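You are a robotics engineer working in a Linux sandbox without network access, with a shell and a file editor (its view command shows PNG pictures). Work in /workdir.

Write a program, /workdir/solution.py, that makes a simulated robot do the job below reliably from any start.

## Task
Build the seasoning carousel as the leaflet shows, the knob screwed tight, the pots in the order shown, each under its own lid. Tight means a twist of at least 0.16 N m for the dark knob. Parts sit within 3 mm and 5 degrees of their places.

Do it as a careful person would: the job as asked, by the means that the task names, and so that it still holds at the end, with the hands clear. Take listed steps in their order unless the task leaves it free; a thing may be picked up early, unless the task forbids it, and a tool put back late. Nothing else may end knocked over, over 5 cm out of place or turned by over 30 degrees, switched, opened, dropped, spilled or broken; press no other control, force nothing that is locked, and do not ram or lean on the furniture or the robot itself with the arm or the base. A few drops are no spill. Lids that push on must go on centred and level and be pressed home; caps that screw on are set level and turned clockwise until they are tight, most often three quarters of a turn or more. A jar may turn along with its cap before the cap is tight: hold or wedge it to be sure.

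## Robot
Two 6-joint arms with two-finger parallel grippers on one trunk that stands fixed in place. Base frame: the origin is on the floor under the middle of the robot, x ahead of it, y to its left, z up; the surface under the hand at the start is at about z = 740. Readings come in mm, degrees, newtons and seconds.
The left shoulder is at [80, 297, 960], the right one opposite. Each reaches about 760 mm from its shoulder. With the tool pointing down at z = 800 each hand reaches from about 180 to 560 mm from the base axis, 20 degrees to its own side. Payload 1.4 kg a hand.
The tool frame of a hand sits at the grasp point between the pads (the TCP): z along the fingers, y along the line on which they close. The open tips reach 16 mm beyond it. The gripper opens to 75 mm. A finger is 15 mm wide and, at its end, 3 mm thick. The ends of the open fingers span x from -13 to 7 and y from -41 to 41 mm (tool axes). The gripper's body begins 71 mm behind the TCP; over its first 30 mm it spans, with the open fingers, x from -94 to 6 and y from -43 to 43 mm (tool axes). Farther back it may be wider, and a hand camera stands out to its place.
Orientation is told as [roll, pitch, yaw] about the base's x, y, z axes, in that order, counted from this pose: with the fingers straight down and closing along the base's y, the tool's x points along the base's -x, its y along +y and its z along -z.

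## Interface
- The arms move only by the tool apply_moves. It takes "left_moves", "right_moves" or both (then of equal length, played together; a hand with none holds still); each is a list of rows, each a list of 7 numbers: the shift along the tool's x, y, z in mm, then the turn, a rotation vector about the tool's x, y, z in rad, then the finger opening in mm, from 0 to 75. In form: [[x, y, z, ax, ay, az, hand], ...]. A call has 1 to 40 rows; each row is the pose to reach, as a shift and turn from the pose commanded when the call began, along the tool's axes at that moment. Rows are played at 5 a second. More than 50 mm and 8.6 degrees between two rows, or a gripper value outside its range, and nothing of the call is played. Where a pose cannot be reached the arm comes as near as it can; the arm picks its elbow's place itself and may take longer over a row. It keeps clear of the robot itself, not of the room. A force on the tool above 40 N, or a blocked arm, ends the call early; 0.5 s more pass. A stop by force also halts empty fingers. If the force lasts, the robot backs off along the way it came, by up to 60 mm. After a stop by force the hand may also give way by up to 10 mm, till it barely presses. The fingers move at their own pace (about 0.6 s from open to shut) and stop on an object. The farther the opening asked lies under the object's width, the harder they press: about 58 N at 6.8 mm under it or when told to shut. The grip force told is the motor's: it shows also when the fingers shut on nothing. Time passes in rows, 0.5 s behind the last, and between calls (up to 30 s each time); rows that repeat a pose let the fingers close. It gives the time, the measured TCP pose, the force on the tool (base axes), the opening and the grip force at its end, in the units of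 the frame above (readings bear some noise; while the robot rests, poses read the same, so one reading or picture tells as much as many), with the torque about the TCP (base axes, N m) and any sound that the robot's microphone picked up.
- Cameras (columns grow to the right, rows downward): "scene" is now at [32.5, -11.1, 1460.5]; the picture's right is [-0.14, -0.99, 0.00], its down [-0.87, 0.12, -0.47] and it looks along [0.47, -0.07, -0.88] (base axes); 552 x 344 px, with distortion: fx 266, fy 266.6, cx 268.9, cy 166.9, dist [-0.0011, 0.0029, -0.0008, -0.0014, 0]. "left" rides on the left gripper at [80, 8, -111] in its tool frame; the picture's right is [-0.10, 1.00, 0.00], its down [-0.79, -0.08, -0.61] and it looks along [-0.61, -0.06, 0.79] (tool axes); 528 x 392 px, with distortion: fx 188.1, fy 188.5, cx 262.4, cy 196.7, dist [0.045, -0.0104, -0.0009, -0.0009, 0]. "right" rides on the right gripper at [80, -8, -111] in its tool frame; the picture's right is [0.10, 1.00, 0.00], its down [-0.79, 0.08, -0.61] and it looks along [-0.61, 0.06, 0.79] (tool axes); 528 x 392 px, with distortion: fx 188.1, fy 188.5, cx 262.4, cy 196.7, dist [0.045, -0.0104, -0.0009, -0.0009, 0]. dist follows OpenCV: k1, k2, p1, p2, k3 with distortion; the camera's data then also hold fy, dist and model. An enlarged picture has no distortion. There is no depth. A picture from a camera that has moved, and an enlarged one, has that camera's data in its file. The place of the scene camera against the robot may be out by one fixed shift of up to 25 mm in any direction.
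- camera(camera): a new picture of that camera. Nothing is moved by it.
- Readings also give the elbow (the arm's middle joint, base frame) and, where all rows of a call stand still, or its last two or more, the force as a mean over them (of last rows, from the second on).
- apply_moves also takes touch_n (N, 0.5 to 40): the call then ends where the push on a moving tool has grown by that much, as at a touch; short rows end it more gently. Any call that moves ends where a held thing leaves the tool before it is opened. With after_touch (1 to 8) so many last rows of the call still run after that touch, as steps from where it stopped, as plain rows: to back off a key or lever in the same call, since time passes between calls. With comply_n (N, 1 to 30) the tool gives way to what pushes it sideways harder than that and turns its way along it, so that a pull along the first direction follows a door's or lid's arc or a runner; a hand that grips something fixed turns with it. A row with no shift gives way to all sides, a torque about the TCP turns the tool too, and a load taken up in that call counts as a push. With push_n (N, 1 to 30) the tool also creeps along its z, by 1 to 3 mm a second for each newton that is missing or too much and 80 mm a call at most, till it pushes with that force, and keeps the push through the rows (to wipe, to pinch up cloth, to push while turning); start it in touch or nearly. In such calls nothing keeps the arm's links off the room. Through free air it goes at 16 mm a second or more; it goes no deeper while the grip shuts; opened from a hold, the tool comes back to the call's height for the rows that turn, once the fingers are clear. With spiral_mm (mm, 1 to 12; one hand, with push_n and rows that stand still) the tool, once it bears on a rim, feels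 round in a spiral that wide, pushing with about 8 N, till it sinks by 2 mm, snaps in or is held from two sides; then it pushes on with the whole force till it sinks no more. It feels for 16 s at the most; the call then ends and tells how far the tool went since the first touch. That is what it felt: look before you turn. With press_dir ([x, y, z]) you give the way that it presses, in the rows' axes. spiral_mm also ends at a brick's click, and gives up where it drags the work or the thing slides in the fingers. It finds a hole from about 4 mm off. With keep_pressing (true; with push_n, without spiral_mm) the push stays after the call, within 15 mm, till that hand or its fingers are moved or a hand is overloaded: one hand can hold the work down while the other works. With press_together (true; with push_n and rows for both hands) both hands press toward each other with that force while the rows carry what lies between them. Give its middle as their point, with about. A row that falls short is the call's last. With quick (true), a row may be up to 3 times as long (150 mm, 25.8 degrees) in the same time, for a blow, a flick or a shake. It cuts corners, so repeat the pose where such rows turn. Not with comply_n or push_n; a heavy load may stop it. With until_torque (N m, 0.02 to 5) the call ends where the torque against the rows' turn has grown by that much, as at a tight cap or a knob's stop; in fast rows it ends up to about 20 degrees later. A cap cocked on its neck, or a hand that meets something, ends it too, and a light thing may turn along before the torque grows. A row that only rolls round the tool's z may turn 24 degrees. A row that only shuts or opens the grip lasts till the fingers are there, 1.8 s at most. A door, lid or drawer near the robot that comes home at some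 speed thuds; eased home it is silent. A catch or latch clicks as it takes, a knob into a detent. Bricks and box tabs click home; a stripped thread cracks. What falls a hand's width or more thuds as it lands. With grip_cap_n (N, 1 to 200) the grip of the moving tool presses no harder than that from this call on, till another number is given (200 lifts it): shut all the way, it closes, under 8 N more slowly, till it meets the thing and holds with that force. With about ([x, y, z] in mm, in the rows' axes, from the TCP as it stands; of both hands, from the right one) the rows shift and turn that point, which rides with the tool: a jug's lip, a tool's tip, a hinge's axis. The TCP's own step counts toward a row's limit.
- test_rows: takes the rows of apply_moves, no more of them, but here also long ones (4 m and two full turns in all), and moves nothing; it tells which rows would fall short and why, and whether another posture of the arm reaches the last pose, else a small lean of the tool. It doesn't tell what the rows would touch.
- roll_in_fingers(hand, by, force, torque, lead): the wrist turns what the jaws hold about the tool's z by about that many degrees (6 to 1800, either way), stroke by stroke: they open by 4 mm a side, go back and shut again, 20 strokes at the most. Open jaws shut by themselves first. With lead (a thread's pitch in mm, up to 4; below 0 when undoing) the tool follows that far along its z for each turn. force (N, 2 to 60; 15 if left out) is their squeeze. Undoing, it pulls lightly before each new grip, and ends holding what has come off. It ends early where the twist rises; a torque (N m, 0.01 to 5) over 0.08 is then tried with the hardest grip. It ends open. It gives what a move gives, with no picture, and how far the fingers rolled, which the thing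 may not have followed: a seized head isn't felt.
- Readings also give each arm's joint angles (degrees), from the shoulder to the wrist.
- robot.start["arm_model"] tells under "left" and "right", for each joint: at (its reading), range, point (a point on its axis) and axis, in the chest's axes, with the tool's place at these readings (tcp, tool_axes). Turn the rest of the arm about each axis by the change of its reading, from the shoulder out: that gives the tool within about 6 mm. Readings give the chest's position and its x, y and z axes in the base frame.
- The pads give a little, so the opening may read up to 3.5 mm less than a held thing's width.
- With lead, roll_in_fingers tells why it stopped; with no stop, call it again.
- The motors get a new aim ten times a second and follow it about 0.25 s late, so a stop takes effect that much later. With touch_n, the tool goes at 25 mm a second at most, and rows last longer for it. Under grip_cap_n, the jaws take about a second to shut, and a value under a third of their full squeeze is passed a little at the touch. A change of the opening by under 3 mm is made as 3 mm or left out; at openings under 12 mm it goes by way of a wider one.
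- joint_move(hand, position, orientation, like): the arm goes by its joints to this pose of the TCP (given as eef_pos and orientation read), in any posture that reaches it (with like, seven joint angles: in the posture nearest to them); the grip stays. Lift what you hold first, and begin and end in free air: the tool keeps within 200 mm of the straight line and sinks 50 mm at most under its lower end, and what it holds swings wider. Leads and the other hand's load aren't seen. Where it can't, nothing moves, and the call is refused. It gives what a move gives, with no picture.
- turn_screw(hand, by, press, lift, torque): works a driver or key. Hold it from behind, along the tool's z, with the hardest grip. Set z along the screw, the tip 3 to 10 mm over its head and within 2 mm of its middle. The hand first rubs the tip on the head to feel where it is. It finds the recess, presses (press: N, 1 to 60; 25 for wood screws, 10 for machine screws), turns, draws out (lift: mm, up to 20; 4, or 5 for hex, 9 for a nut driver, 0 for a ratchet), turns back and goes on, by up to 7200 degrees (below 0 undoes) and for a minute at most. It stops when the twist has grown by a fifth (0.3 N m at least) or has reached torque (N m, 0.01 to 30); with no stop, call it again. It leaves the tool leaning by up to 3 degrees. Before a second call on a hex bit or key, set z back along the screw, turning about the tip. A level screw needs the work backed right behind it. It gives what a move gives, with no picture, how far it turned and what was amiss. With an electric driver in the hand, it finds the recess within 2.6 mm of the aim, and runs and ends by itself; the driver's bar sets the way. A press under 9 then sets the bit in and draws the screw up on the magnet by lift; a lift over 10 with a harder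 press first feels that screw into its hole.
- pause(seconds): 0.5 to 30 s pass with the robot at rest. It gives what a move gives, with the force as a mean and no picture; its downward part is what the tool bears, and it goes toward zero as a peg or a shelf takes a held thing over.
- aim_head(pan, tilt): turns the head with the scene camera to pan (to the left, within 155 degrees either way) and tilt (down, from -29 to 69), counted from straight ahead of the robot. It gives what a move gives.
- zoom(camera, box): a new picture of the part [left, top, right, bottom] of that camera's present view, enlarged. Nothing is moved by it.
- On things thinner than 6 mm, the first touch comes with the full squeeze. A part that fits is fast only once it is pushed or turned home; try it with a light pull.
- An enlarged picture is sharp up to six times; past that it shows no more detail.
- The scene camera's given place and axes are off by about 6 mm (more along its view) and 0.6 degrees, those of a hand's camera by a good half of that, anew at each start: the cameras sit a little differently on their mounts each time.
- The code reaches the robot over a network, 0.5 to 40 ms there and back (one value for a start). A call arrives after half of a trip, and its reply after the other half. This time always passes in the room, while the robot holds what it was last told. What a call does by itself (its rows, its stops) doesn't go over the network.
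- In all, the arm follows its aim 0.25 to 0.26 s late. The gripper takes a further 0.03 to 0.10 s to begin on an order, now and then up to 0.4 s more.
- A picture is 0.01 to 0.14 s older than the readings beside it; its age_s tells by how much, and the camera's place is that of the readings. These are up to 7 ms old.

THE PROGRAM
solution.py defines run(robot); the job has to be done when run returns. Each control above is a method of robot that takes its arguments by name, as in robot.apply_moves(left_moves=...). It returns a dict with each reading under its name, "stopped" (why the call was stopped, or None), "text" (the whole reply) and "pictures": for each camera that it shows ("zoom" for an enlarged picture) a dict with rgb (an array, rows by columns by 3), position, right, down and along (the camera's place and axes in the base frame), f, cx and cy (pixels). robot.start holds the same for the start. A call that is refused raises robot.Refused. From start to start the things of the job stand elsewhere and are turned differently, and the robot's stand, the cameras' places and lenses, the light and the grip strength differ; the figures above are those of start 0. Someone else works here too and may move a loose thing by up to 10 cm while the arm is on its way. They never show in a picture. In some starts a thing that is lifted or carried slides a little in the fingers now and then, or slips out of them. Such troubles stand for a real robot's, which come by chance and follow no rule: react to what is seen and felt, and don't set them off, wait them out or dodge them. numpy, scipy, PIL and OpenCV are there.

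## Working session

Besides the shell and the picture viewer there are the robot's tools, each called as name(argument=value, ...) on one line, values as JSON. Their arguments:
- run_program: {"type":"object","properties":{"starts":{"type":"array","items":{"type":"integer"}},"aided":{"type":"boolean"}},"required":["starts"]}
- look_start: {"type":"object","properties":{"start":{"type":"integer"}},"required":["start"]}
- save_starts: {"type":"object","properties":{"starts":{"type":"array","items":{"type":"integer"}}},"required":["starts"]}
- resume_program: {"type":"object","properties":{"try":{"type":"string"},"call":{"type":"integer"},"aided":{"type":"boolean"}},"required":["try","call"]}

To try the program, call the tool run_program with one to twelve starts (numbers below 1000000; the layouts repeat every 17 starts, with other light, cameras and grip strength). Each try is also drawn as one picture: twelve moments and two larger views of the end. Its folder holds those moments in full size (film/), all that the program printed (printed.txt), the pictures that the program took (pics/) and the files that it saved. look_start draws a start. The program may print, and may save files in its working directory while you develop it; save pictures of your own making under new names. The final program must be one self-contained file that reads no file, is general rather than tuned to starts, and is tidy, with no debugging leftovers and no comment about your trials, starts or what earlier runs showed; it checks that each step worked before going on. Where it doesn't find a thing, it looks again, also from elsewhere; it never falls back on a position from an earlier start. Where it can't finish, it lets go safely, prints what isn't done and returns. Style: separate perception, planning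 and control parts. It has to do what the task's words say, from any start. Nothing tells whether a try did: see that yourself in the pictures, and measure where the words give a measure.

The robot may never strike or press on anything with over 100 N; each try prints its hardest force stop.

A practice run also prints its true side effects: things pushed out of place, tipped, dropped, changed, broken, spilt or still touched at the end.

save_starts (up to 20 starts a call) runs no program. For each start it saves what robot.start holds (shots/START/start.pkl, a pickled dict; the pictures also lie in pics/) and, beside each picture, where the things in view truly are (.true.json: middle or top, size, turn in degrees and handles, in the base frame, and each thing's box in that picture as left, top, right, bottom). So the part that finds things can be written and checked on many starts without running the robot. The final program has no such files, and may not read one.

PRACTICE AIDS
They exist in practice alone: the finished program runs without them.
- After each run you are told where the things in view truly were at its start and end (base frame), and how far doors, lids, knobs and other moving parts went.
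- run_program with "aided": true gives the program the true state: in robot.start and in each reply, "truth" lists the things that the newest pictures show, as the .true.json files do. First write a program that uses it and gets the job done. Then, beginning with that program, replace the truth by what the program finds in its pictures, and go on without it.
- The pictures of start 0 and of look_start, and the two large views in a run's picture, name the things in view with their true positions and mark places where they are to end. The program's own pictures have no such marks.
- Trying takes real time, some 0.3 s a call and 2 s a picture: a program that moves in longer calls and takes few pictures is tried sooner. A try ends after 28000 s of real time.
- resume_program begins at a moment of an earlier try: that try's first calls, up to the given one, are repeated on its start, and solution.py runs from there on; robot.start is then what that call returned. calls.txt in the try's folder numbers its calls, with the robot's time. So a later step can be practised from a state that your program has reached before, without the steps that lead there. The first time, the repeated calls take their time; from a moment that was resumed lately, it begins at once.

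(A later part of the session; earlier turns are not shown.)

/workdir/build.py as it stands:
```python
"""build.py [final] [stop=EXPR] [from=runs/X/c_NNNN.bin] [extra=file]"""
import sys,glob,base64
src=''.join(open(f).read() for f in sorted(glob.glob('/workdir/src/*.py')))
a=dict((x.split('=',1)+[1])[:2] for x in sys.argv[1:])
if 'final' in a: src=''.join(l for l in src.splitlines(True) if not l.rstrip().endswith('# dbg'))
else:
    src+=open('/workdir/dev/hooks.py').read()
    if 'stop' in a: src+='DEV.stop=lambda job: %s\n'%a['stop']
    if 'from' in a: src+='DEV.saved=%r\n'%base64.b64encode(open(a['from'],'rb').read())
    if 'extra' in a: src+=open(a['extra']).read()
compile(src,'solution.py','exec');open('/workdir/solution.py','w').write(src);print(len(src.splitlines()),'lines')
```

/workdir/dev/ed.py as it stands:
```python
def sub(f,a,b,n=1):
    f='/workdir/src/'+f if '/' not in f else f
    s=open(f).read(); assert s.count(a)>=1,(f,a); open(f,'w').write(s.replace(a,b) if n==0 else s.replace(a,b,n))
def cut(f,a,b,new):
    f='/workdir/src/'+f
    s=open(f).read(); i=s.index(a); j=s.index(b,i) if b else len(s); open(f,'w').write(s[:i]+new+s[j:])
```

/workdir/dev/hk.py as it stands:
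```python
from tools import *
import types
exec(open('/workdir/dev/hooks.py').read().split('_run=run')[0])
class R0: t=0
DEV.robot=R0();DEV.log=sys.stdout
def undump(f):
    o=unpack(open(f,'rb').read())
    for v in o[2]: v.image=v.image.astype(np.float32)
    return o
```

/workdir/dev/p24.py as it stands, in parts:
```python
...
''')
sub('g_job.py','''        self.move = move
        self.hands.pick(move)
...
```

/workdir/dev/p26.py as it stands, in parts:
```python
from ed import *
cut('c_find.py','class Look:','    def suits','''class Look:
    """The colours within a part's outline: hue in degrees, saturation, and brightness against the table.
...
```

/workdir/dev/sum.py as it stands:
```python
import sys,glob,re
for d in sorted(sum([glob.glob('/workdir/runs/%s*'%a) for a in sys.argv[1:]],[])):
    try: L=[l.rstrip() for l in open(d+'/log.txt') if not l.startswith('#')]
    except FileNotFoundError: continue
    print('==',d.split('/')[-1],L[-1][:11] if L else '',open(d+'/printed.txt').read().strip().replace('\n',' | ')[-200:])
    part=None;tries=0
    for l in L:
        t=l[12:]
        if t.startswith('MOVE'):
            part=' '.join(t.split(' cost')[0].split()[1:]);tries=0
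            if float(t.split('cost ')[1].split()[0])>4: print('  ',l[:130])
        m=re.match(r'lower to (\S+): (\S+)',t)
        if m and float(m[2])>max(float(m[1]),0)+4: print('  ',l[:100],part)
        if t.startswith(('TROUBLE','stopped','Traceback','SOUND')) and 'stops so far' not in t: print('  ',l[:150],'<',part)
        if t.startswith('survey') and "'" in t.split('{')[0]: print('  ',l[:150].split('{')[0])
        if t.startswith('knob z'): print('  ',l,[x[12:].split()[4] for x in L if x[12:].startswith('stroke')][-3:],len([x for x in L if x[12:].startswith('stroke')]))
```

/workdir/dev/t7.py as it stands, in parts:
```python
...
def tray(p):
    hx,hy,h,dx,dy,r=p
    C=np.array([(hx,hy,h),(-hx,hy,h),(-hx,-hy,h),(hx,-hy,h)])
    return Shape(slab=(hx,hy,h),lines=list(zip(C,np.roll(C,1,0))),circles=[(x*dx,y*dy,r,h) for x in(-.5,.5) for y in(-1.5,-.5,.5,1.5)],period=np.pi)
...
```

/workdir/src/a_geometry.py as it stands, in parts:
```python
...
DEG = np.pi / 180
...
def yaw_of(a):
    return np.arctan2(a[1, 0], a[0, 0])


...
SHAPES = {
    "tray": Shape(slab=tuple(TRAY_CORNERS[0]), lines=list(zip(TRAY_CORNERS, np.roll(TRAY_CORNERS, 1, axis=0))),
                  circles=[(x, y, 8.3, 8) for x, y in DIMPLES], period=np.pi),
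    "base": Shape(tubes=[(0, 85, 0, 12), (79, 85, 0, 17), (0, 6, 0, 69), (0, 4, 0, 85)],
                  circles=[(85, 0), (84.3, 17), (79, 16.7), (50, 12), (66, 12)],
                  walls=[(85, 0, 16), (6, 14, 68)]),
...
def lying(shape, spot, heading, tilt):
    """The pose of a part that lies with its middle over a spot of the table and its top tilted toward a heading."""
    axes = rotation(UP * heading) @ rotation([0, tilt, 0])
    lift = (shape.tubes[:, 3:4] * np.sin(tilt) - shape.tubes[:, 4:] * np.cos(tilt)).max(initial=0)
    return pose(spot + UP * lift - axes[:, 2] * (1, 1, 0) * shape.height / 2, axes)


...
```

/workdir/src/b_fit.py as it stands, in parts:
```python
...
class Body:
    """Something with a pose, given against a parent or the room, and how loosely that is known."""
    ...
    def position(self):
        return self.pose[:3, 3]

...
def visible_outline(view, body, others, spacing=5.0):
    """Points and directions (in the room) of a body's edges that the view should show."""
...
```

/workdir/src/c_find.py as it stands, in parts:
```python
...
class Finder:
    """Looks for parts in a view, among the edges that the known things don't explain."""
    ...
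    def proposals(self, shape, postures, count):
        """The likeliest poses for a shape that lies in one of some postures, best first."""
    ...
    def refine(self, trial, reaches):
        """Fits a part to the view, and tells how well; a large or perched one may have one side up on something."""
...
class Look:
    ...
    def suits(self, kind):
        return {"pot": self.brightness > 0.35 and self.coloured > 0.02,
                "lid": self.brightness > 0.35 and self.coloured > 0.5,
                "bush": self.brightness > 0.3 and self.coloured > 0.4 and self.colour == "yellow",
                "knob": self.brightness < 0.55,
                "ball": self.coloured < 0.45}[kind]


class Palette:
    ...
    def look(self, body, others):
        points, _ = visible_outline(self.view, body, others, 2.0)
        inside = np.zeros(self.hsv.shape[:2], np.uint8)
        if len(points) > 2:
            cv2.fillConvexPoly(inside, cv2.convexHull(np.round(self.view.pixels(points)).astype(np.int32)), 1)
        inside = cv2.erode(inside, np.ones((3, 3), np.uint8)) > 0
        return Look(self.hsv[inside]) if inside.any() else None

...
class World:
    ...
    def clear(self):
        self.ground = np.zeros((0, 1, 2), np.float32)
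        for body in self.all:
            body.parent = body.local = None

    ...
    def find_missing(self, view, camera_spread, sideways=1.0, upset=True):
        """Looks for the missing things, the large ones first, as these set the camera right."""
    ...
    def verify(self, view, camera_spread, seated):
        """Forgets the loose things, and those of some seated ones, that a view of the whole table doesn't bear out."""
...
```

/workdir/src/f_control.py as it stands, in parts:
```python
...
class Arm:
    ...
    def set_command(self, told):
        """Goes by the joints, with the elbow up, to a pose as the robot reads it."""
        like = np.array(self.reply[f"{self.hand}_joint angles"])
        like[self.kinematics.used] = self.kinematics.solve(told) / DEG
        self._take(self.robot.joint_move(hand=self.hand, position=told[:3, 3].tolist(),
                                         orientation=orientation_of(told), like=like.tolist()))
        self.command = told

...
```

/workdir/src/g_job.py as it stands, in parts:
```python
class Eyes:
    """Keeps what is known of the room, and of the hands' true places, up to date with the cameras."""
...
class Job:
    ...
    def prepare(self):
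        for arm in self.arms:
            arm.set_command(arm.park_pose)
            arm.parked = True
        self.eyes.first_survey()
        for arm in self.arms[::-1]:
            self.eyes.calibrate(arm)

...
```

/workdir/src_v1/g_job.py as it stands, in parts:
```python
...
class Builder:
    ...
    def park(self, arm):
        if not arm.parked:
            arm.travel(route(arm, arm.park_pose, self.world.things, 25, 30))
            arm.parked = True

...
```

```bash
cd /workdir/dev && cat > t92.py <<'EOF'
from hk import *
import tools
tools.note=lambda *a,**k: print(*a) if a[0]=='candidate' and a[1]=='ball' else 0
run='/workdir/runs/'+sys.argv[1]
job,arm,views,loose=undump(sorted(glob.glob(run+'/d_*.bin'))[0]);v=views[0];w=job.world
print([b.position[:3].round() for b in w.balls if b.local is not None],w.tray.position,yaw_of(w.tray.pose)/DEG)
w.clear();w.find_missing(v,Eyes.HEAD_SPREAD/100,30.0,upset=False)
print([b.position[:3].round() for b in w.balls if b.local is not None])
EOF
(OMP_NUM_THREADS=1 python t92.py 039_start101 > /tmp/a0.txt &); OMP_NUM_THREADS=1 python t92.py 046_start153; sleep 2; cat /tmp/a0.txt
```

```text
[array([688., 369., 740.]), array([360., 274., 740.]), array([589., 339., 740.]), array([374., 348., 740.]), array([274., 154., 740.]), array([472., 193., 740.]), array([271.,  94., 740.]), array([710., 228., 740.])] [471.04 330.15 740.  ] -0.4093059350906742
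candidate ball 0 [687.83 369.01 740.  ] 0.69 1.00 True yellow 0.00 0.73
candidate ball 0 [373.91 347.62 740.  ] 0.69 0.94 True blue 0.00 0.70
candidate ball 0 [359.93 274.09 740.  ] 0.69 0.97 True yellow 0.00 0.74
candidate ball 0 [472.36 193.06 740.  ] 0.69 0.80 True yellow 0.00 0.77
candidate ball 0 [273.71 154.11 740.  ] 0.67 0.94 True blue 0.00 0.73
candidate ball 0 [588.79 338.95 740.  ] 0.66 0.96 True yellow 0.00 0.74
candidate ball 0 [271.09  93.97 740.  ] 0.64 0.75 True blue 0.00 0.73
candidate ball 0 [707.22 228.5  740.  ] 0.54 0.64 True green 0.00 0.77
candidate ball 0 [ 532.58 -581.04  740.  ] 0.32 0.55 True yellow 0.00 0.08
[array([688., 369., 740.]), array([360., 274., 740.]), array([374., 348., 740.]), array([589., 339., 740.]), array([274., 154., 740.]), array([472., 193., 740.]), array([271.,  94., 740.]), array([707., 228., 740.])]
[array([328., 282., 740.]), array([333., 133., 740.]), array([482., 349., 740.]), array([355., 340., 740.]), array([647., 610., 740.]), array([554., 409., 740.]), array([383., 160., 740.]), array([770., 243., 740.])] [462.28 487.31 740.  ] 0.02699304930637515
candidate ball 0 [328.31 281.87 740.  ] 0.76 0.92 True yellow 0.00 0.80
candidate ball 0 [354.87 340.4  740.  ] 0.72 0.89 True yellow 0.00 0.79
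candidate ball 0 [482.02 348.53 740.  ] 0.71 0.93 True yellow 0.00 0.78
candidate ball 0 [333.27 132.71 740.  ] 0.71 0.82 True yellow 0.00 0.79
candidate ball 0 [382.67 159.55 740.  ] 0.70 0.66 True yellow 0.00 0.80
candidate ball 0 [554.03 408.49 740.  ] 0.69 0.87 True yellow 0.00 0.80
candidate ball 0 [646.66 609.28 740.  ] 0.69 0.90 True yellow 0.00 0.72
candidate ball 0 [770.9  244.27 740.  ] 0.52 0.54 True green 0.00 0.84
[array([328., 282., 740.]), array([482., 348., 740.]), array([355., 340., 740.]), array([647., 610., 740.]), array([554., 409., 740.]), array([333., 133., 740.]), array([383., 160., 740.])]
```

```bash
cd /workdir/dev && cat > p27.py <<'EOF'
from ed import *
sub('c_find.py','''"ball": self.coloured < 0.45}''','''"ball": self.brightness > 0.2 and self.coloured < 0.45}''')
EOF
python p27.py; cd ..; python build.py; cd dev; (OMP_NUM_THREADS=1 nohup nice python t86.py 0 1 047 048 > /tmp/t86.txt 2>&1 &)
```

```text
2538 lines
```

run_program(starts=[154,155,156,157,158,159,160,165,166,167,168,169])

```text
start 154: the program ran to its end; ended at 1137 s after 741 calls; force stops 0; side effects: none; picture: runs/049_start154/film.png
truly, at the start (base frame, mm): brass bush middle [489.0, 136.0, 766.0], turned 113.0 degrees; ball cage middle [674.0, 194.0, 752.0], turned -92.0 degrees; steel ball middle [373.0, 156.0, 750.0], turned -81.0 degrees; steel ball middle [343.0, 293.0, 750.0], turned -86.0 degrees; steel ball middle [424.0, 152.0, 750.0], turned -87.0 degrees; steel ball middle [341.0, 96.0, 750.0], turned -18.0 degrees; steel ball middle [419.0, 112.0, 750.0], turned 52.0 degrees; steel ball middle [374.0, 35.0, 750.0], turned 83.0 degrees; steel ball middle [488.0, 469.0, 750.0], turned 171.0 degrees; gold platter middle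 [685.0, -150.0, 756.0], turned -90.0 degrees; red pot middle [311.0, -58.0, 761.0], turned -131.0 degrees; red lid middle [697.0, 29.0, 754.0], turned -44.0 degrees; green pot middle [421.0, -132.0, 761.0], turned -13.0 degrees; green lid middle [518.0, -315.0, 754.0], turned 170.0 degrees; blue pot middle [450.0, -266.0, 761.0], turned -4.0 degrees; blue lid middle [497.0, -173.0, 754.0], turned -151.0 degrees
truly, at the end (base frame, mm): gold platter middle [506.0, 0.0, 788.0], turned -93.0 degrees; red pot middle [550.0, -49.0, 799.0], turned -144.0 degrees; red lid middle [551.0, -50.0, 827.0], turned -27.0 degrees; green pot middle [555.0, 45.0, 799.0], turned 3.0 degrees; green lid middle [556.0, 45.0, 827.0], turned -163.0 degrees; blue pot middle [461.0, 50.0, 799.0], turned 31.0 degrees; blue lid middle [461.0, 50.0, 827.0], turned -121.0 degrees; yellow pot middle [457.0, -43.0, 799.0], turned 25.0 degrees; yellow lid middle [457.0, -43.0, 827.0], turned 32.0 degrees; dark knob middle [505.0, 0.0, 824.0], turned -107.0 degrees
The carousel is built.
calls 741 pics 256 cpu 163

start 155: the program ran to its end; ended at 1189 s after 797 calls; force stops 0; side effects: none; picture: runs/049_start155/film.png
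truly, at the start (base frame, mm): brass bush middle [392.0, 20.0, 766.0], turned 109.0 degrees; ball cage middle [687.0, 155.0, 752.0], turned 18.0 degrees; steel ball middle [352.0, 83.0, 750.0], turned -128.0 degrees; steel ball middle [358.0, 231.0, 750.0], turned -20.0 degrees; steel ball middle [457.0, 107.0, 750.0], turned 94.0 degrees; steel ball middle [548.0, 117.0, 750.0], turned 70.0 degrees; steel ball middle [401.0, 229.0, 750.0], turned 18.0 degrees; steel ball middle [449.0, 415.0, 750.0], turned 44.0 degrees; steel ball middle [481.0, 348.0, 750.0], turned 88.0 degrees; steel ball middle [614.0, 295.0, 750.0], turned -29.0 degrees; gold platter middle [740.0, -167.0, 756.0], turned -89.0 degrees; red pot middle [600.0, -344.0, 761.0], turned -26.0 degrees; red lid middle [425.0, -205.0, 754.0], turned 74.0 degrees; green pot middle [698.0, -484.0, 761.0], turned 169.0 degrees; green lid middle [546.0, -542.0, 754.0], turned -152.0 degrees; blue pot middle [340.0, -307.0, 761.0], turned 3.0 degrees
truly, at the end (base frame, mm): brass bush middle [555.0, -50.0, 778.0], turned 100.0 degrees; gold platter middle [555.0, -50.0, 788.0], turned -94.0 degrees; red pot middle [599.0, -99.0, 799.0], turned 21.0 degrees; red lid middle [600.0, -100.0, 827.0], turned 80.0 degrees; green pot middle [606.0, -6.0, 799.0], turned -145.0 degrees; green lid middle [606.0, -6.0, 827.0], turned -93.0 degrees; blue pot middle [513.0, 0.0, 799.0], turned 1.0 degrees; blue lid middle [513.0, -1.0, 827.0], turned -26.0 degrees; yellow pot middle [506.0, -93.0, 799.0], turned 170.0 degrees; yellow lid middle [507.0, -92.0, 827.0], turned 86.0 degrees; dark knob middle [555.0, -50.0, 824.0], turned -148.0 degrees
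The carousel is built.
calls 797 pics 272 cpu 163

start 156: the program ran to its end; ended at 1082 s after 730 calls; force stops 0; side effects: none; picture: runs/049_start156/film.png
truly, at the start (base frame, mm): brass bush middle [634.0, 84.0, 766.0], turned 19.0 degrees; ball cage middle [685.0, -40.0, 752.0], turned 3.0 degrees; steel ball middle [403.0, 343.0, 750.0], turned -145.0 degrees; steel ball middle [605.0, 200.0, 750.0], turned -113.0 degrees; steel ball middle [357.0, 223.0, 750.0], turned 147.0 degrees; steel ball middle [702.0, 95.0, 750.0], turned 48.0 degrees; steel ball middle [305.0, 297.0, 750.0], turned -1.0 degrees; steel ball middle [421.0, 52.0, 750.0], turned -52.0 degrees; steel ball middle [550.0, 124.0, 750.0], turned -58.0 degrees; steel ball middle [473.0, 50.0, 750.0], turned 60.0 degrees; gold platter middle [685.0, -250.0, 756.0], turned -90.0 degrees; red pot middle [606.0, -408.0, 761.0], turned 88.0 degrees; red lid middle [334.0, -81.0, 754.0], turned -50.0 degrees; green pot middle [538.0, -452.0, 761.0], turned -79.0 degrees; green lid middle [363.0, -302.0, 754.0], turned 14.0 degrees; blue pot middle [742.0, -451.0, 761.0], turned 55.0 degrees
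truly, at the end (base frame, mm): brass bush middle [505.0, -101.0, 778.0], turned 0.0 degrees; gold platter middle [505.0, -100.0, 788.0], turned -90.0 degrees; red pot middle [553.0, -146.0, 799.0], turned 97.0 degrees; red lid middle [553.0, -147.0, 827.0], turned -116.0 degrees; green pot middle [552.0, -53.0, 799.0], turned -28.0 degrees; green lid middle [552.0, -52.0, 827.0], turned 3.0 degrees; blue pot middle [459.0, -54.0, 799.0], turned 105.0 degrees; blue lid middle [459.0, -53.0, 827.0], turned 132.0 degrees; yellow pot middle [459.0, -146.0, 799.0], turned 159.0 degrees; yellow lid middle [459.0, -147.0, 827.0], turned 150.0 degrees; dark knob middle [505.0, -100.0, 824.0], turned -62.0 degrees
The carousel is built.
calls 730 pics 256 cpu 162

start 157: the program ran to its end; ended at 1209 s after 838 calls; force stops 0; side effects: none; picture: runs/049_start157/film.png
truly, at the start (base frame, mm): brass bush middle [447.0, 482.0, 766.0], turned -116.0 degrees; ball cage middle [641.0, 279.0, 752.0], turned -122.0 degrees; steel ball middle [261.0, 205.0, 750.0], turned 121.0 degrees; steel ball middle [574.0, 414.0, 750.0], turned -59.0 degrees; steel ball middle [392.0, 276.0, 750.0], turned 5.0 degrees; steel ball middle [333.0, 396.0, 750.0], turned -112.0 degrees; steel ball middle [393.0, 203.0, 750.0], turned 105.0 degrees; steel ball middle [345.0, 115.0, 750.0], turned -136.0 degrees; steel ball middle [499.0, 208.0, 750.0], turned -110.0 degrees; gold platter middle [690.0, -98.0, 756.0], turned -90.0 degrees; red pot middle [510.0, -319.0, 761.0], turned -143.0 degrees; red lid middle [235.0, -178.0, 754.0], turned 23.0 degrees; green pot middle [650.0, -251.0, 761.0], turned -161.0 degrees; green lid middle [459.0, -118.0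, 754.0], turned 39.0 degrees; blue pot middle [374.0, -435.0, 761.0], turned -107.0 degrees; blue lid middle [355.0, -14.0, 754.0], turned 42.0 degrees
truly, at the end (base frame, mm): gold platter middle [506.0, 50.0, 788.0], turned -98.0 degrees; red pot middle [545.0, -2.0, 799.0], turned -108.0 degrees; red lid middle [546.0, -2.0, 827.0], turned -47.0 degrees; green pot middle [559.0, 89.0, 799.0], turned -127.0 degrees; green lid middle [560.0, 89.0, 827.0], turned 70.0 degrees; blue pot middle [466.0, 103.0, 799.0], turned -43.0 degrees; blue lid middle [467.0, 103.0, 827.0], turned 72.0 degrees; yellow pot middle [453.0, 11.0, 799.0], turned -98.0 degrees; yellow lid middle [454.0, 11.0, 827.0], turned -134.0 degrees; dark knob middle [505.0, 50.0, 824.0], turned 64.0 degrees
The carousel is built.
calls 838 pics 299 cpu 202

start 158: the program ran to its end; ended at 1115 s after 761 calls; force stops 0; side effects: none; picture: runs/049_start158/film.png
truly, at the start (base frame, mm): brass bush middle [301.0, -21.0, 766.0], turned -10.0 degrees; ball cage middle [673.0, 118.0, 752.0], turned -81.0 degrees; steel ball middle [521.0, 466.0, 750.0], turned -1.0 degrees; steel ball middle [269.0, 285.0, 750.0], turned 5.0 degrees; steel ball middle [546.0, 190.0, 750.0], turned -111.0 degrees; steel ball middle [416.0, 115.0, 750.0], turned 130.0 degrees; steel ball middle [481.0, 424.0, 750.0], turned 26.0 degrees; steel ball middle [669.0, 319.0, 750.0], turned 156.0 degrees; steel ball middle [353.0, -22.0, 750.0], turned 107.0 degrees; steel ball middle [282.0, 97.0, 750.0], turned 78.0 degrees; gold platter middle [685.0, -150.0, 756.0], turned -90.0 degrees; red pot middle [578.0, -344.0, 761.0], turned -123.0 degrees; red lid middle [455.0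, -212.0, 754.0], turned -168.0 degrees; green pot middle [490.0, 154.0, 761.0], turned -101.0 degrees; green lid middle [724.0, -305.0, 754.0], turned 10.0 degrees; blue pot middle [531.0, -172.0, 761.0], turned -122.0 degrees
truly, at the end (base frame, mm): gold platter middle [505.0, 0.0, 788.0], turned -90.0 degrees; red pot middle [552.0, -47.0, 799.0], turned -82.0 degrees; red lid middle [552.0, -46.0, 827.0], turned -148.0 degrees; green pot middle [552.0, 47.0, 799.0], turned -123.0 degrees; green lid middle [552.0, 46.0, 827.0], turned 50.0 degrees; blue pot middle [459.0, 47.0, 799.0], turned -100.0 degrees; blue lid middle [460.0, 47.0, 827.0], turned 152.0 degrees; yellow pot middle [458.0, -46.0, 799.0], turned -74.0 degrees; yellow lid middle [459.0, -45.0, 827.0], turned -61.0 degrees; dark knob middle [505.0, 0.0, 824.0], turned -50.0 degrees
The carousel is built.
calls 761 pics 294 cpu 179

start 159: the program ran to its end; ended at 1071 s after 722 calls; force stops 0; side effects: none; picture: runs/049_start159/film.png
truly, at the start (base frame, mm): brass bush middle [347.0, -181.0, 766.0], turned 19.0 degrees; ball cage middle [674.0, -15.0, 752.0], turned -96.0 degrees; steel ball middle [733.0, 113.0, 750.0], turned 116.0 degrees; steel ball middle [450.0, -79.0, 750.0], turned 95.0 degrees; steel ball middle [559.0, 111.0, 750.0], turned -56.0 degrees; steel ball middle [313.0, 34.0, 750.0], turned 12.0 degrees; steel ball middle [561.0, 36.0, 750.0], turned 28.0 degrees; steel ball middle [518.0, 215.0, 750.0], turned 62.0 degrees; steel ball middle [570.0, 159.0, 750.0], turned 9.0 degrees; steel ball middle [534.0, -49.0, 750.0], turned -152.0 degrees; gold platter middle [687.0, -334.0, 756.0], turned -90.0 degrees; red pot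 middle [244.0, -589.0, 761.0], turned -101.0 degrees; red lid middle [485.0, -660.0, 754.0], turned 2.0 degrees; green pot middle [307.0, -105.0, 761.0], turned 6.0 degrees; green lid middle [352.0, -279.0, 754.0], turned 37.0 degrees; blue pot middle [273.0, -469.0, 761.0], turned -163.0 degrees
truly, at the end (base frame, mm): ball cage middle [505.0, -200.0, 768.0], turned -120.0 degrees; steel ball middle [561.0, -185.0, 762.0], turned 90.0 degrees; gold platter middle [505.0, -200.0, 788.0], turned -93.0 degrees; red pot middle [549.0, -248.0, 799.0], turned -67.0 degrees; red lid middle [550.0, -248.0, 827.0], turned 40.0 degrees; green pot middle [554.0, -155.0, 799.0], turned -35.0 degrees; green lid middle [555.0, -155.0, 827.0], turned 27.0 degrees; blue pot middle [461.0, -151.0, 799.0], turned -58.0 degrees; blue lid middle [462.0, -151.0, 827.0], turned -162.0 degrees; yellow pot middle [457.0, -244.0, 799.0], turned 113.0 degrees; yellow lid middle [458.0, -243.0, 827.0], turned -127.0 degrees; dark knob middle [505.0, -200.0, 824.0], turned 53.0 degrees
The carousel is built.
calls 722 pics 261 cpu 164

start 160: the program ran to its end; ended at 1113 s after 752 calls; force stops 0; side effects: none; picture: runs/049_start160/film.png
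truly, at the start (base frame, mm): brass bush middle [272.0, -105.0, 766.0], turned 92.0 degrees; ball cage middle [699.0, 86.0, 752.0], turned 174.0 degrees; steel ball middle [610.0, 205.0, 750.0], turned -132.0 degrees; steel ball middle [481.0, 216.0, 750.0], turned -163.0 degrees; steel ball middle [646.0, -255.0, 750.0], turned -178.0 degrees; steel ball middle [305.0, 173.0, 750.0], turned 164.0 degrees; steel ball middle [303.0, 32.0, 750.0], turned 149.0 degrees; steel ball middle [403.0, -65.0, 750.0], turned 153.0 degrees; steel ball middle [353.0, 235.0, 750.0], turned 60.0 degrees; steel ball middle [332.0, 81.0, 750.0], turned -8.0 degrees; gold platter middle [639.0, -432.0, 756.0], turned 172.0 degrees; red pot middle [550.0, -615.0, 761.0], turned 52.0 degrees; red lid middle [638.0, -58.0, 754.0], turned -36.0 degrees; green pot middle [319.0, -169.0, 761.0], turned 36.0 degrees; green lid middle [733.0, -142.0, 754.0], turned -71.0 degrees; blue pot middle [382.0, -338.0, 761.0], turned -54.0 degrees
truly, at the end (base frame, mm): ball cage middle [506.0, -200.0, 768.0], turned 154.0 degrees; steel ball middle [561.0, -182.0, 762.0], turned 143.0 degrees; steel ball middle [480.0, -252.0, 762.0], turned 179.0 degrees; steel ball middle [451.0, -219.0, 762.0], turned 97.0 degrees; gold platter middle [506.0, -200.0, 788.0], turned -178.0 degrees; red pot middle [555.0, -245.0, 799.0], turned 81.0 degrees; red lid middle [554.0, -245.0, 827.0], turned -59.0 degrees; green pot middle [551.0, -151.0, 799.0], turned 16.0 degrees; green lid middle [552.0, -151.0, 827.0], turned -89.0 degrees; blue pot middle [458.0, -155.0, 799.0], turned -12.0 degrees; blue lid middle [457.0, -155.0, 827.0], turned 68.0 degrees; yellow pot middle [461.0, -248.0, 799.0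], turned -108.0 degrees; yellow lid middle [462.0, -247.0, 827.0], turned 21.0 degrees; dark knob middle [505.0, -200.0, 824.0], turned 69.0 degrees
The carousel is built.
calls 752 pics 287 cpu 182

start 165: the program ran to its end; ended at 1121 s after 766 calls; force stops 0; side effects: none; picture: runs/049_start165/film.png
truly, at the start (base frame, mm): brass bush middle [478.0, 130.0, 766.0], turned -51.0 degrees; ball cage middle [700.0, 163.0, 752.0], turned -77.0 degrees; steel ball middle [461.0, 453.0, 750.0], turned -35.0 degrees; steel ball middle [542.0, 313.0, 750.0], turned -151.0 degrees; steel ball middle [547.0, 153.0, 750.0], turned 105.0 degrees; steel ball middle [419.0, -132.0, 750.0], turned -17.0 degrees; steel ball middle [632.0, 282.0, 750.0], turned 159.0 degrees; steel ball middle [553.0, 471.0, 750.0], turned -49.0 degrees; steel ball middle [373.0, 143.0, 750.0], turned 11.0 degrees; steel ball middle [584.0, 286.0, 750.0], turned -90.0 degrees; gold platter middle [688.0, -144.0, 756.0], turned -90.0 degrees; red pot middle [396.0, -287.0, 761.0], turned 170.0 degrees; red lid middle [689.0, -395.0, 754.0], turned 61.0 degrees; green pot middle [300.0, -33.0, 761.0], turned 64.0 degrees; green lid middle [254.0, -341.0, 754.0], turned 14.0 degrees; blue pot middle [293.0, -199.0, 761.0], turned -86.0 degrees
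truly, at the end (base frame, mm): brass bush middle [505.0, 0.0, 778.0], turned -64.0 degrees; gold platter middle [505.0, 1.0, 788.0], turned -94.0 degrees; red pot middle [549.0, -49.0, 799.0], turned -165.0 degrees; red lid middle [548.0, -49.0, 827.0], turned 98.0 degrees; green pot middle [556.0, 44.0, 799.0], turned 81.0 degrees; green lid middle [557.0, 45.0, 827.0], turned 84.0 degrees; blue pot middle [463.0, 51.0, 799.0], turned -107.0 degrees; blue lid middle [463.0, 52.0, 827.0], turned -36.0 degrees; yellow pot middle [456.0, -41.0, 799.0], turned -171.0 degrees; yellow lid middle [455.0, -41.0, 827.0], turned -64.0 degrees; dark knob middle [505.0, 0.0, 824.0], turned 72.0 degrees
The carousel is built.
calls 766 pics 267 cpu 169

start 166: the program ran to its end; ended at 6 s after 3 calls; force stops 0; side effects: none; picture: runs/049_start166/film.png
truly, at the start (base frame, mm): brass bush middle [580.0, 450.0, 766.0], turned 106.0 degrees; ball cage middle [668.0, 251.0, 752.0], turned -86.0 degrees; steel ball middle [629.0, 573.0, 750.0], turned 31.0 degrees; steel ball middle [532.0, 337.0, 750.0], turned 36.0 degrees; steel ball middle [339.0, 192.0, 750.0], turned 109.0 degrees; steel ball middle [611.0, 526.0, 750.0], turned -29.0 degrees; steel ball middle [300.0, 597.0, 750.0], turned -14.0 degrees; steel ball middle [420.0, 353.0, 750.0], turned -39.0 degrees; steel ball middle [495.0, 293.0, 750.0], turned -158.0 degrees; steel ball middle [359.0, 456.0, 750.0], turned 37.0 degrees; gold platter middle [668.0, -5.0, 756.0], turned 89.0 degrees; red pot middle [511.0, -293.0, 761.0], turned 140.0 degrees; red lid middle [364.0, 83.0, 754.0], turned -40.0 degrees; green pot middle [480.0, -171.0, 761.0], turned -105.0 degrees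; green lid middle [564.0, -192.0, 754.0], turned -156.0 degrees; blue pot middle [399.0, -97.0, 761.0], turned 76.0 degrees
truly, at the end (base frame, mm): brass bush middle [580.0, 450.0, 766.0], turned 106.0 degrees; ball cage middle [668.0, 251.0, 752.0], turned -86.0 degrees; steel ball middle [629.0, 573.0, 750.0], turned 31.0 degrees; steel ball middle [532.0, 337.0, 750.0], turned 36.0 degrees; steel ball middle [339.0, 192.0, 750.0], turned 109.0 degrees; steel ball middle [611.0, 526.0, 750.0], turned -29.0 degrees; steel ball middle [300.0, 597.0, 750.0], turned -14.0 degrees; steel ball middle [420.0, 353.0, 750.0], turned -39.0 degrees; steel ball middle [495.0, 293.0, 750.0], turned -158.0 degrees; steel ball middle [359.0, 456.0, 750.0], turned 37.0 degrees; gold platter middle [668.0, -5.0, 756.0], turned 89.0 degrees; red pot middle [511.0, -293.0, 761.0], turned 140.0 degrees; red lid middle [364.0, 83.0, 754.0], turned -40.0 degrees; green pot middle [480.0, -171.0, 761.0], turned -105.0 degrees; green lid middle [564.0, -192.0, 754.0], turned -156.0 degrees; blue pot middle [399.0, -97.0, 761.0], turned 76.0 degrees
Gave up: it found no way there; nothing moved. Not done: bush, cage, ball 1, ball 2, ball 3, ball 4, ball 5, ball 6, ball 7, ball 8, platter, knob, red pot, yellow pot, green pot, blue pot, red lid, yellow lid, green lid, blue lid, tightening the knob.
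calls 2 pics 0 cpu 0

start 167: the program ran to its end; ended at 1091 s after 738 calls; force stops 0; side effects: none; picture: runs/049_start167/film.png
truly, at the start (base frame, mm): brass bush middle [689.0, -75.0, 766.0], turned -156.0 degrees; ball cage middle [709.0, 55.0, 752.0], turned 172.0 degrees; steel ball middle [408.0, 42.0, 750.0], turned -104.0 degrees; steel ball middle [347.0, -41.0, 750.0], turned 172.0 degrees; steel ball middle [336.0, -152.0, 750.0], turned 45.0 degrees; steel ball middle [368.0, 170.0, 750.0], turned -51.0 degrees; steel ball middle [604.0, 239.0, 750.0], turned 151.0 degrees; steel ball middle [576.0, 38.0, 750.0], turned 131.0 degrees; steel ball middle [481.0, 371.0, 750.0], turned 37.0 degrees; steel ball middle [558.0, 117.0, 750.0], turned 5.0 degrees; gold platter middle [685.0, -250.0, 756.0], turned -90.0 degrees; red pot middle [289.0, -224.0, 761.0], turned -83.0 degrees; red lid middle [512.0, -230.0, 754.0], turned -165.0 degrees; green pot middle [459.0, -429.0, 761.0], turned -31.0 degrees; green lid middle [385.0, -550.0, 754.0], turned -16.0 degrees; blue pot middle [260.0, -342.0, 761.0], turned -31.0 degrees
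truly, at the end (base frame, mm): brass bush middle [505.0, -101.0, 778.0], turned -157.0 degrees; ball cage middle [505.0, -101.0, 768.0], turned 169.0 degrees; steel ball middle [472.0, -53.0, 762.0], turned -131.0 degrees; steel ball middle [457.0, -134.0, 762.0], turned 143.0 degrees; steel ball middle [494.0, -158.0, 762.0], turned 47.0 degrees; steel ball middle [538.0, -149.0, 762.0], turned -97.0 degrees; steel ball middle [553.0, -68.0, 762.0], turned 108.0 degrees; steel ball middle [562.0, -112.0, 762.0], turned 117.0 degrees; steel ball middle [447.0, -90.0, 762.0], turned -23.0 degrees; steel ball middle [515.0, -44.0, 762.0], turned -32.0 degrees; gold platter middle [506.0, -100.0, 788.0], turned -106.0 degrees; red pot middle [538.0, -157.0, 799.0], turned -162.0 degrees; red lid middle [539.0, -158.0, 827.0], turned 130.0 degrees; green pot middle [564.0, -68.0, 799.0], turned -6.0 degrees; green lid middle [564.0, -67.0, 827.0], turned 39.0 degrees; blue pot middle [474.0, -42.0, 799.0], turned -77.0 degrees
The carousel is built.
calls 738 pics 268 cpu 166

start 168: the program ran to its end; ended at 1063 s after 734 calls; force stops 0; side effects: none; picture: runs/049_start168/film.png
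truly, at the start (base frame, mm): brass bush middle [459.0, -52.0, 766.0], turned 163.0 degrees; ball cage middle [699.0, 312.0, 752.0], turned 15.0 degrees; steel ball middle [330.0, 358.0, 750.0], turned -156.0 degrees; steel ball middle [499.0, 553.0, 750.0], turned 1.0 degrees; steel ball middle [325.0, 17.0, 750.0], turned -84.0 degrees; steel ball middle [378.0, 203.0, 750.0], turned 0.0 degrees; steel ball middle [271.0, 302.0, 750.0], turned 30.0 degrees; steel ball middle [620.0, 460.0, 750.0], turned -29.0 degrees; steel ball middle [364.0, 153.0, 750.0], turned 75.0 degrees; steel ball middle [390.0, -24.0, 750.0], turned 43.0 degrees; gold platter middle [685.0, -50.0, 756.0], turned -90.0 degrees; red pot middle [325.0, -374.0, 761.0], turned 4.0 degrees; red lid middle [640.0, 115.0, 754.0], turned 97.0 degrees; green pot middle [521.0, -54.0, 761.0], turned 101.0 degrees; green lid middle [486.0, -239.0, 754.0], turned -173.0 degrees; blue pot middle [323.0, -156.0, 761.0], turned -4.0 degrees
truly, at the end (base frame, mm): gold platter middle [506.0, 101.0, 788.0], turned -91.0 degrees; red pot middle [553.0, 54.0, 799.0], turned 103.0 degrees; red lid middle [553.0, 53.0, 827.0], turned 86.0 degrees; green pot middle [554.0, 147.0, 799.0], turned 143.0 degrees; green lid middle [554.0, 146.0, 827.0], turned -144.0 degrees; blue pot middle [460.0, 147.0, 799.0], turned 36.0 degrees; blue lid middle [461.0, 147.0, 827.0], turned 179.0 degrees; yellow pot middle [459.0, 55.0, 799.0], turned 57.0 degrees; yellow lid middle [460.0, 56.0, 827.0], turned -141.0 degrees; dark knob middle [505.0, 100.0, 824.0], turned -153.0 degrees
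The carousel is built.
calls 734 pics 268 cpu 168

start 169: the program ran to its end; ended at 1102 s after 761 calls; force stops 0; side effects: none; picture: runs/049_start169/film.png
truly, at the start (base frame, mm): brass bush middle [276.0, 605.0, 766.0], turned -66.0 degrees; ball cage middle [705.0, 424.0, 752.0], turned 96.0 degrees; steel ball middle [332.0, 281.0, 750.0], turned 57.0 degrees; steel ball middle [651.0, 609.0, 750.0], turned -161.0 degrees; steel ball middle [358.0, 339.0, 750.0], turned 70.0 degrees; steel ball middle [486.0, 347.0, 750.0], turned 14.0 degrees; steel ball middle [337.0, 131.0, 750.0], turned 154.0 degrees; steel ball middle [778.0, 243.0, 750.0], turned -45.0 degrees; steel ball middle [386.0, 158.0, 750.0], turned 179.0 degrees; gold platter middle [691.0, 67.0, 756.0], turned -91.0 degrees; red pot middle [322.0, -153.0, 761.0], turned -121.0 degrees; red lid middle [635.0, -97.0, 754.0], turned 32.0 degrees; green pot middle [389.0, 22.0, 761.0], turned -4.0 degrees; green lid middle [672.0, 231.0, 754.0], turned -165.0 degrees; blue pot middle [519.0, -188.0, 761.0], turned 94.0 degrees; blue lid middle [481.0, 44.0, 754.0], turned 1.0 degrees
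truly, at the end (base frame, mm): gold platter middle [505.0, 199.0, 788.0], turned -94.0 degrees; red pot middle [550.0, 149.0, 799.0], turned -85.0 degrees; red lid middle [550.0, 149.0, 827.0], turned 50.0 degrees; green pot middle [556.0, 243.0, 799.0], turned 24.0 degrees; green lid middle [556.0, 242.0, 827.0], turned -144.0 degrees; blue pot middle [462.0, 249.0, 799.0], turned 131.0 degrees; blue lid middle [462.0, 249.0, 827.0], turned 20.0 degrees; yellow pot middle [456.0, 156.0, 799.0], turned -38.0 degrees; yellow lid middle [457.0, 157.0, 827.0], turned 155.0 degrees; dark knob middle [505.0, 200.0, 824.0], turned -116.0 degrees
The carousel is built.
calls 761 pics 268 cpu 174
```

```bash
cd /workdir; cat runs/049_start166/calls.txt | cut -c1-400; ls runs/049_start166 runs/049_start166/pics; python dev/sum.py 049; cat /tmp/t86.txt | grep "\['" | cut -c1-220
```

```text
1 1.7 s joint_move
2 6.5 s apply_moves
runs/049_start166:
calls.txt
film
film.png
log.txt
moves.pkl
pics
printed.txt
solution.py

runs/049_start166/pics:
000_left.json
000_left.png
000_right.json
000_right.png
000_scene.json
000_scene.png
== 049_start154  741 1136.3 The carousel is built. | calls 741 pics 256 cpu 163
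    504  840.5 knob z -0.0 2 ['0.29', '0.39', '0.41'] 25
== 049_start155  797 1188.9 The carousel is built. | calls 797 pics 272 cpu 163
    286  422.8 MOVE platter right cost 5.0 30/57 29/57 [ 750.43 -168.44  740.  ] -> [565.06 -51.41 772.08]
    300  452.0 stopped stopped in row 6 (right hand): the held thing left the tool; the commanded pose is now the measured one time_s: 452.0 < platter right
    301  452.7 TROUBLE the right arm was stopped (stopped in row 6 (right hand): the held thing left the tool; the commanded pose is now the measured one < platter right
    315  466.0 survey, lost ['platter'] missing []
    315  466.0 MOVE platter right cost 4.7 30/57 28/57 [ 749.34 -171.46  740.  ] -> [565.13 -51.33 772.08]
    561  912.5 knob z -0.2 2 ['0.37', '0.47', '0.51'] 28
== 049_start156  730 1081.2 The carousel is built. | calls 730 pics 256 cpu 162
    305  447.2 survey, lost ['red lid'] missing []
    497  812.7 knob z 0.1 2 ['0.47', '0.50', '0.51'] 19
== 049_start157  838 1208.4 The carousel is built. | calls 838 pics 299 cpu 202
     49   91.0 stopped stopped in row 6 (left hand): the held thing left the tool; the commanded pose is now the measured one time_s: 91.0 < bush left
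     50   91.8 TROUBLE the left arm was stopped (stopped in row 6 (left hand): the held thing left the tool; the commanded pose is now the measured one) < bush left
     64   99.0 survey, lost ['bush'] missing []
     93  159.7 survey, lost ['bush'] missing []
    544  857.3 knob z -0.2 2 ['0.32', '0.54', '0.46'] 23
== 049_start158  761 1114.3 The carousel is built. | calls 761 pics 294 cpu 179
     75  119.7 TROUBLE the cage isn't where it was < cage left
     86  125.7 survey, lost ['cage'] missing []
    482  792.0 knob z -0.5 2 ['0.36', '0.45', '0.40'] 22
    591  922.4 TROUBLE the yellow pot isn't home < yellow pot right
== 049_start159  722 1070.5 The carousel is built. | calls 722 pics 261 cpu 164
     79  113.9 MOVE cage right cost 4.6 30/51 10/51 [691.72  -0.09 740.  ] -> [ 524.79 -186.92  756.53]
    238  358.7 MOVE ball 6 left cost 10.4 -52/43 -40/15 [749.33 128.3  740.  ] -> [330.  45. 740.]
    480  795.1 knob z 0.3 2 ['inf', '0.37', '0.45'] 18
== 049_start160  752 1112.8 The carousel is built. | calls 752 pics 287 cpu 182
     78  116.7 MOVE cage left cost 8.2 -20/54 -50/54 [697.72  71.08 740.  ] -> [ 501.5  -213.02  757.  ]
     87  131.2 TROUBLE the cage lies farther out than it seemed < cage left
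     98  138.6 MOVE cage left cost 12.2 -20/57 -40/57 [697.7   71.02 740.  ] -> [ 501.47 -213.06  757.  ]
    373  526.6 survey, lost ['green lid'] missing []
    516  846.1 knob z -0.1 2 ['0.24', '0.44', '0.42'] 18
== 049_start165  766 1120.5 The carousel is built. | calls 766 pics 267 cpu 169
    268  378.3 MOVE knob right cost 4.5 40/54 20/54 [694.84   2.94 740.  ] -> [ 514.5 -180.   740. ]
    517  817.5 knob z -0.4 2 ['0.35', '0.46', '0.40'] 25
== 049_start166  , ball 2, ball 3, ball 4, ball 5, ball 6, ball 7, ball 8, platter, knob, red pot, yellow pot, green pot, blue pot, red lid, yellow lid, green lid, blue lid, tightening the knob. | calls 2 pics 0 cpu 0
== 049_start167  738 1090.4 The carousel is built. | calls 738 pics 268 cpu 166
    473  780.6 knob z 0.3 2 ['0.37', '0.42', '0.49'] 19
== 049_start168  734 1062.8 The carousel is built. | calls 734 pics 268 cpu 168
    488  763.6 knob z -0.6 2 ['0.33', '0.42', '0.41'] 21
== 049_start169  761 1101.8 The carousel is built. | calls 761 pics 268 cpu 174
     14    4.6 survey, missing ['ball 8'] 
     79  116.9 survey, lost ['ball 8'] missing ['ball 8']
    123  164.6 survey, lost ['ball 8'] missing []
    247  354.0 MOVE ball 8 left cost 7.2 -32/43 -20/18 [786.05 242.07 740.  ] -> [482.41 247.3  752.44]
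    483  779.6 knob z 0.4 2 ['inf', '0.44', '0.51'] 18
/047_start17 431 1 7s ['platter [ 616.09 -184.28  740.  ] 0 -> [ 618.79 -185.26  740.  ] 0 ']
/047_start17 686 1 2s ['green pot now found [505.82  -2.36 778.84] 12']
/047_start18 400 1 16s ['knob [620.23 273.75 754.5 ] 90 -> [622.72 276.64 754.5 ] 90 ']
/047_start20 108 1 4s ['cage [622.55 -72.25 740.  ] 0 -> [619.15 -72.55 752.3 ] 9 perched']
/047_start20 122 1 4s ['cage [631.77 -72.74 740.  ] 0 -> [619.23 -72.52 752.28] 9 perched']
/047_start20 415 1 10s ['platter [ 636.89 -206.4   740.  ] 0 -> [ 625.55 -202.11  757.09] 9 perched']
/047_start20 444 2 9s ['platter [ 636.59 -207.08  740.  ] 0 -> [ 625.17 -202.73  757.18] 9 perched']
/047_start21 348 1 11s ['platter [531.74  54.51 740.  ] 0 -> [508.72  52.88 771.6 ] 0 perched']
/047_start22 65 1 2s ['bush [462.46 -21.01 751.96] 0 -> [462.82 -21.03 751.24] 0 perched']
/047_start23 64 1 2s ['bush [ 438.77 -186.84  756.98] 0 -> [ 438.59 -186.81  757.07] 0 perched']
/047_start23 357 1 8s ['platter [ 674.34 -315.47  740.  ] 0 -> [ 668.87 -312.41  746.62] 3 perched']
/047_start23 847 1 16s ['green lid now found [569.84 -99.07 740.  ] 0']
/047_start24 161 1 6s ['cage [ 570.11 -124.68  740.  ] 0 -> [ 555.31 -126.3   756.39] 13 perched']
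/047_start24 175 1 4s ['cage [ 570.21 -124.6   740.  ] 0 -> [ 555.31 -126.25  756.42] 13 perched']
/047_start24 223 1 4s ['cage [ 583.11 -129.26  740.  ] 0 -> [ 574.65 -129.3   754.38] 11 perched']
/047_start24 317 2 5s ['cage [ 622.96 -126.73  740.  ] 0 -> [ 617.41 -126.    750.12] 8 perched']
/047_start25 755 1 18s ['green lid now found [ 560.93 -200.29  763.9 ] 132']
/048_start17 147 1 4s ['cage [612.47  80.92 751.94] 9 -> [612.47  80.92 751.94] 9 perched']
/048_start17 482 1 2s ['knob [557.91 187.77 740.  ] 0 -> [555.42 186.88 774.  ] 180 ']
/048_start17 955 1 2s ['blue pot [456.51 -35.19 780.78] 16 -> [456.45 -35.18 780.87] 16 perched']
/048_start18 120 1 4s ['cage [627.37 198.12 757.42] 14 -> [627.37 198.12 757.42] 14 perched']
/048_start18 908 1 13s ['blue lid now found [ 454.93 -106.21  740.  ] 0']
/048_start19 65 1 44s ['bush [540.47 -48.44 766.64] 97 -> [540.46 -48.42 766.67] 97 perched']
/048_start19 955 1 39s ['blue lid [471.83 -59.26 801.89] 133 -> [471.82 -59.26 801.9 ] 133 perched']
/048_start20 353 1 14s ['platter [ 638.21 -215.33  750.65] 6 -> [ 638.21 -215.33  750.65] 6 perched']
/048_start20 423 1 2s ['knob [576.92 -18.88 740.  ] 0 -> [546.86 -18.61 778.6 ] 0 perched']
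/048_start21 172 2 2s ['ball 6 NOW MISSING']
/048_start23 64 1 33s ['bush [ 459.87 -192.26  767.45] 97 -> [ 459.88 -192.27  767.43] 97 perched']
/048_start23 615 1 30s ['green pot [381.01 -85.09 762.4 ] 90 -> [ 415.21 -110.48  762.4 ] 90 ']
/048_start23 936 1 26s ['green lid NOW MISSING']
/048_start23 1514 1 2s ['green lid [ 599.37 -240.54  779.49] 3 -> [ 599.37 -240.54  779.49] 3 perched']
/048_start25 219 1 2s ['ball 3 [623.55 293.65 740.  ] 0 -> [441.4  -59.37 740.  ] 0 ']
/048_start25 664 1 4s ['blue pot [407.27  -9.89 776.82] 6 -> [406.95  -8.6  777.41] 6 perched']
```

look_start(start=166)

```text
time_s: 0.0
left_eef_pos: [271.1, 285.5, 956.3]
left_orientation: [-0.6, -0.2, -0.1]
left_force: [-0.7, 0.7, 0.6]
left_torque: [-0.02, -0.02, -0.02]
left_grip_width: 74.9
left_finger_force: 0.0
left_joint angles: [2.8, -3.5, 0.0, 113.4, 69.9, 89.4, 2.7]
left_elbow: [64.0, 299.8, 1223.1]
right_eef_pos: [270.4, 39.4, 959.6]
right_orientation: [0.7, -0.4, 0.3]
right_force: [-0.8, 0.3, 0.4]
right_torque: [0.0, -0.02, -0.03]
right_grip_width: 74.9
right_finger_force: 0.1
right_joint angles: [53.1, 34.5, 0.0, 64.1, 80.5, 89.9, 52.8]
right_elbow: [161.8, -163.9, 1176.9]
chest position: [0.1, -0.0, 960.0]
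chest axes: [[1.0, -0.0004, 0.0], [0.0004, 1.0, 0.0], [0.0, 0.0, 1.0]]
head pan, tilt: [15.0, 58.6]
pictures: runs/050_start166/pics/000_scene.png, runs/050_start166/pics/000_right.png, runs/050_start166/pics/000_left.png
```

```bash
cd /workdir/dev && cat > t93.py <<'EOF'
from hk import *
import tools
tools.note=lambda *a,**k: print(*a) if a[0]=='candidate' else 0
run,call,name=sys.argv[1:4]
job,arm,views,loose=undump('/workdir/runs/%s/d_%04d.bin'%(run,int(call)));v=views[0];w=job.world
w.verify(v,Eyes.HEAD_SPREAD/100,set(job.unchecked));print([m.name for m in w.missing]);w.find_missing(v,Eyes.HEAD_SPREAD/100);print([m.name for m in w.missing])
EOF
OMP_NUM_THREADS=1 python t93.py 048_start23 936 green; grep -E 'candidate lid' ../runs/048_start23/log.txt | awk '$2>=890 && $2<=940'; grep -h -o 'Refused.*\|TROUBLE it.*' ../runs/0[34]*/log.txt | sort | uniq -c
```

```text
['green lid']
candidate lid 0 [ 491.44 -652.69  740.  ] 0.35 0.72 True red 0.89 0.90
candidate lid 0 [ 669.92 -499.51  740.  ] 0.33 0.73 True blue 0.87 0.90
['green lid']
#   895 1316.4 candidate lid 0 [ 491.49 -652.72  740.  ] 0.34 0.69 True red 0.88 0.89
#   895 1316.4 candidate lid 0 [ 669.91 -499.52  740.  ] 0.33 0.74 True blue 0.87 0.91
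#   895 1316.4 candidate lid 132 [479.24 -95.63 763.9 ] 0.50 0.50 True green 0.65 0.50
#   901 1345.2 candidate lid 132 [507.02  54.86 769.3 ] 0.31 0.50 True yellow 0.87 1.20
#   912 1361.8 candidate lid 132 [ 491.97 -157.09  800.91] 0.30 0.53 True yellow 1.00 0.61
#   922 1399.3 candidate lid 132 [ 601.2  -202.5   801.12] 0.38 0.93 True yellow 0.98 0.69
#   936 1422.0 candidate lid 0 [ 491.44 -652.69  740.  ] 0.35 0.69 True red 0.89 0.90
#   936 1422.0 candidate lid 0 [ 669.92 -499.5   740.  ] 0.33 0.73 True blue 0.87 0.91
#   936 1422.0 candidate lid 132 [487.76 -98.07 763.9 ] 0.51 0.83 True green 0.80 0.55
```

```bash
cd /workdir/dev && cat > t94.py <<'EOF'
from hk import *
job,arm,views,loose=undump('/workdir/runs/048_start23/d_0936.bin');v=views[0];w=job.world
w.verify(v,Eyes.HEAD_SPREAD/100,set(job.unchecked))
f=Finder(v,w.things);shape=SHAPES['lid']
for s,p in f.proposals(shape,[lying(shape,0.,h,132*DEG) for h in np.arange(0,360,12)*DEG],41)[:8]:
    t=Body(p,kind='lid');a=f.refine(t,(3,2,2));l=f.palette.look(t,f.known)
    print('%.2f'%s,p[:3,3],t.position,'%.2f'%a,l and (l.suits('lid'),l.colour,'%.2f %.2f'%(l.coloured,l.brightness)), len(visible_outline(v,t,f.known)[0]),len(visible_outline(v,t,[])[0]))
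EOF
OMP_NUM_THREADS=1 python t94.py
```

```text
0.50 [571.72 451.5  763.9 ] [572.07 451.87 763.9 ] 0.31 (np.False_, 'yellow', '0.00 0.10') 57 57
0.50 [479.43 -95.66 763.9 ] [479.19 -95.63 763.9 ] 0.44 (np.True_, 'green', '0.65 0.49') 55 57
0.49 [571.72 511.5  763.9 ] [571.57 512.16 763.9 ] 0.34 (np.False_, 'yellow', '0.00 0.10') 57 57
0.46 [ 836.33 -105.34  763.9 ] [ 837.43 -104.03  763.9 ] 0.43 (np.False_, 'yellow', '0.17 0.86') 43 43
0.45 [ 814.72 -369.    763.9 ] [ 814.45 -369.1   763.9 ] 0.43 (np.False_, 'yellow', '0.00 0.93') 42 42
0.45 [538.49 570.62 763.9 ] [538.3  570.97 763.9 ] 0.39 (np.False_, 'yellow', '0.00 0.19') 60 60
0.44 [539.99 626.12 763.9 ] [540.07 626.53 763.9 ] 0.30 (np.False_, 'yellow', '0.00 0.18') 62 62
0.44 [538.49 720.62 763.9 ] [539.33 719.93 763.9 ] 0.36 (np.False_, 'yellow', '0.00 0.15') 61 61
```

```bash
cd /workdir/dev && cat > p28.py <<'EOF'
from ed import *
sub('g_job.py','''            arm.set_command(arm.park_pose)
            arm.parked = True
''','''            arm.set_command(arm.command)
            arm.park([])
''')
EOF
python p28.py; cd ..; python build.py stop=True
```

```text
2539 lines
```

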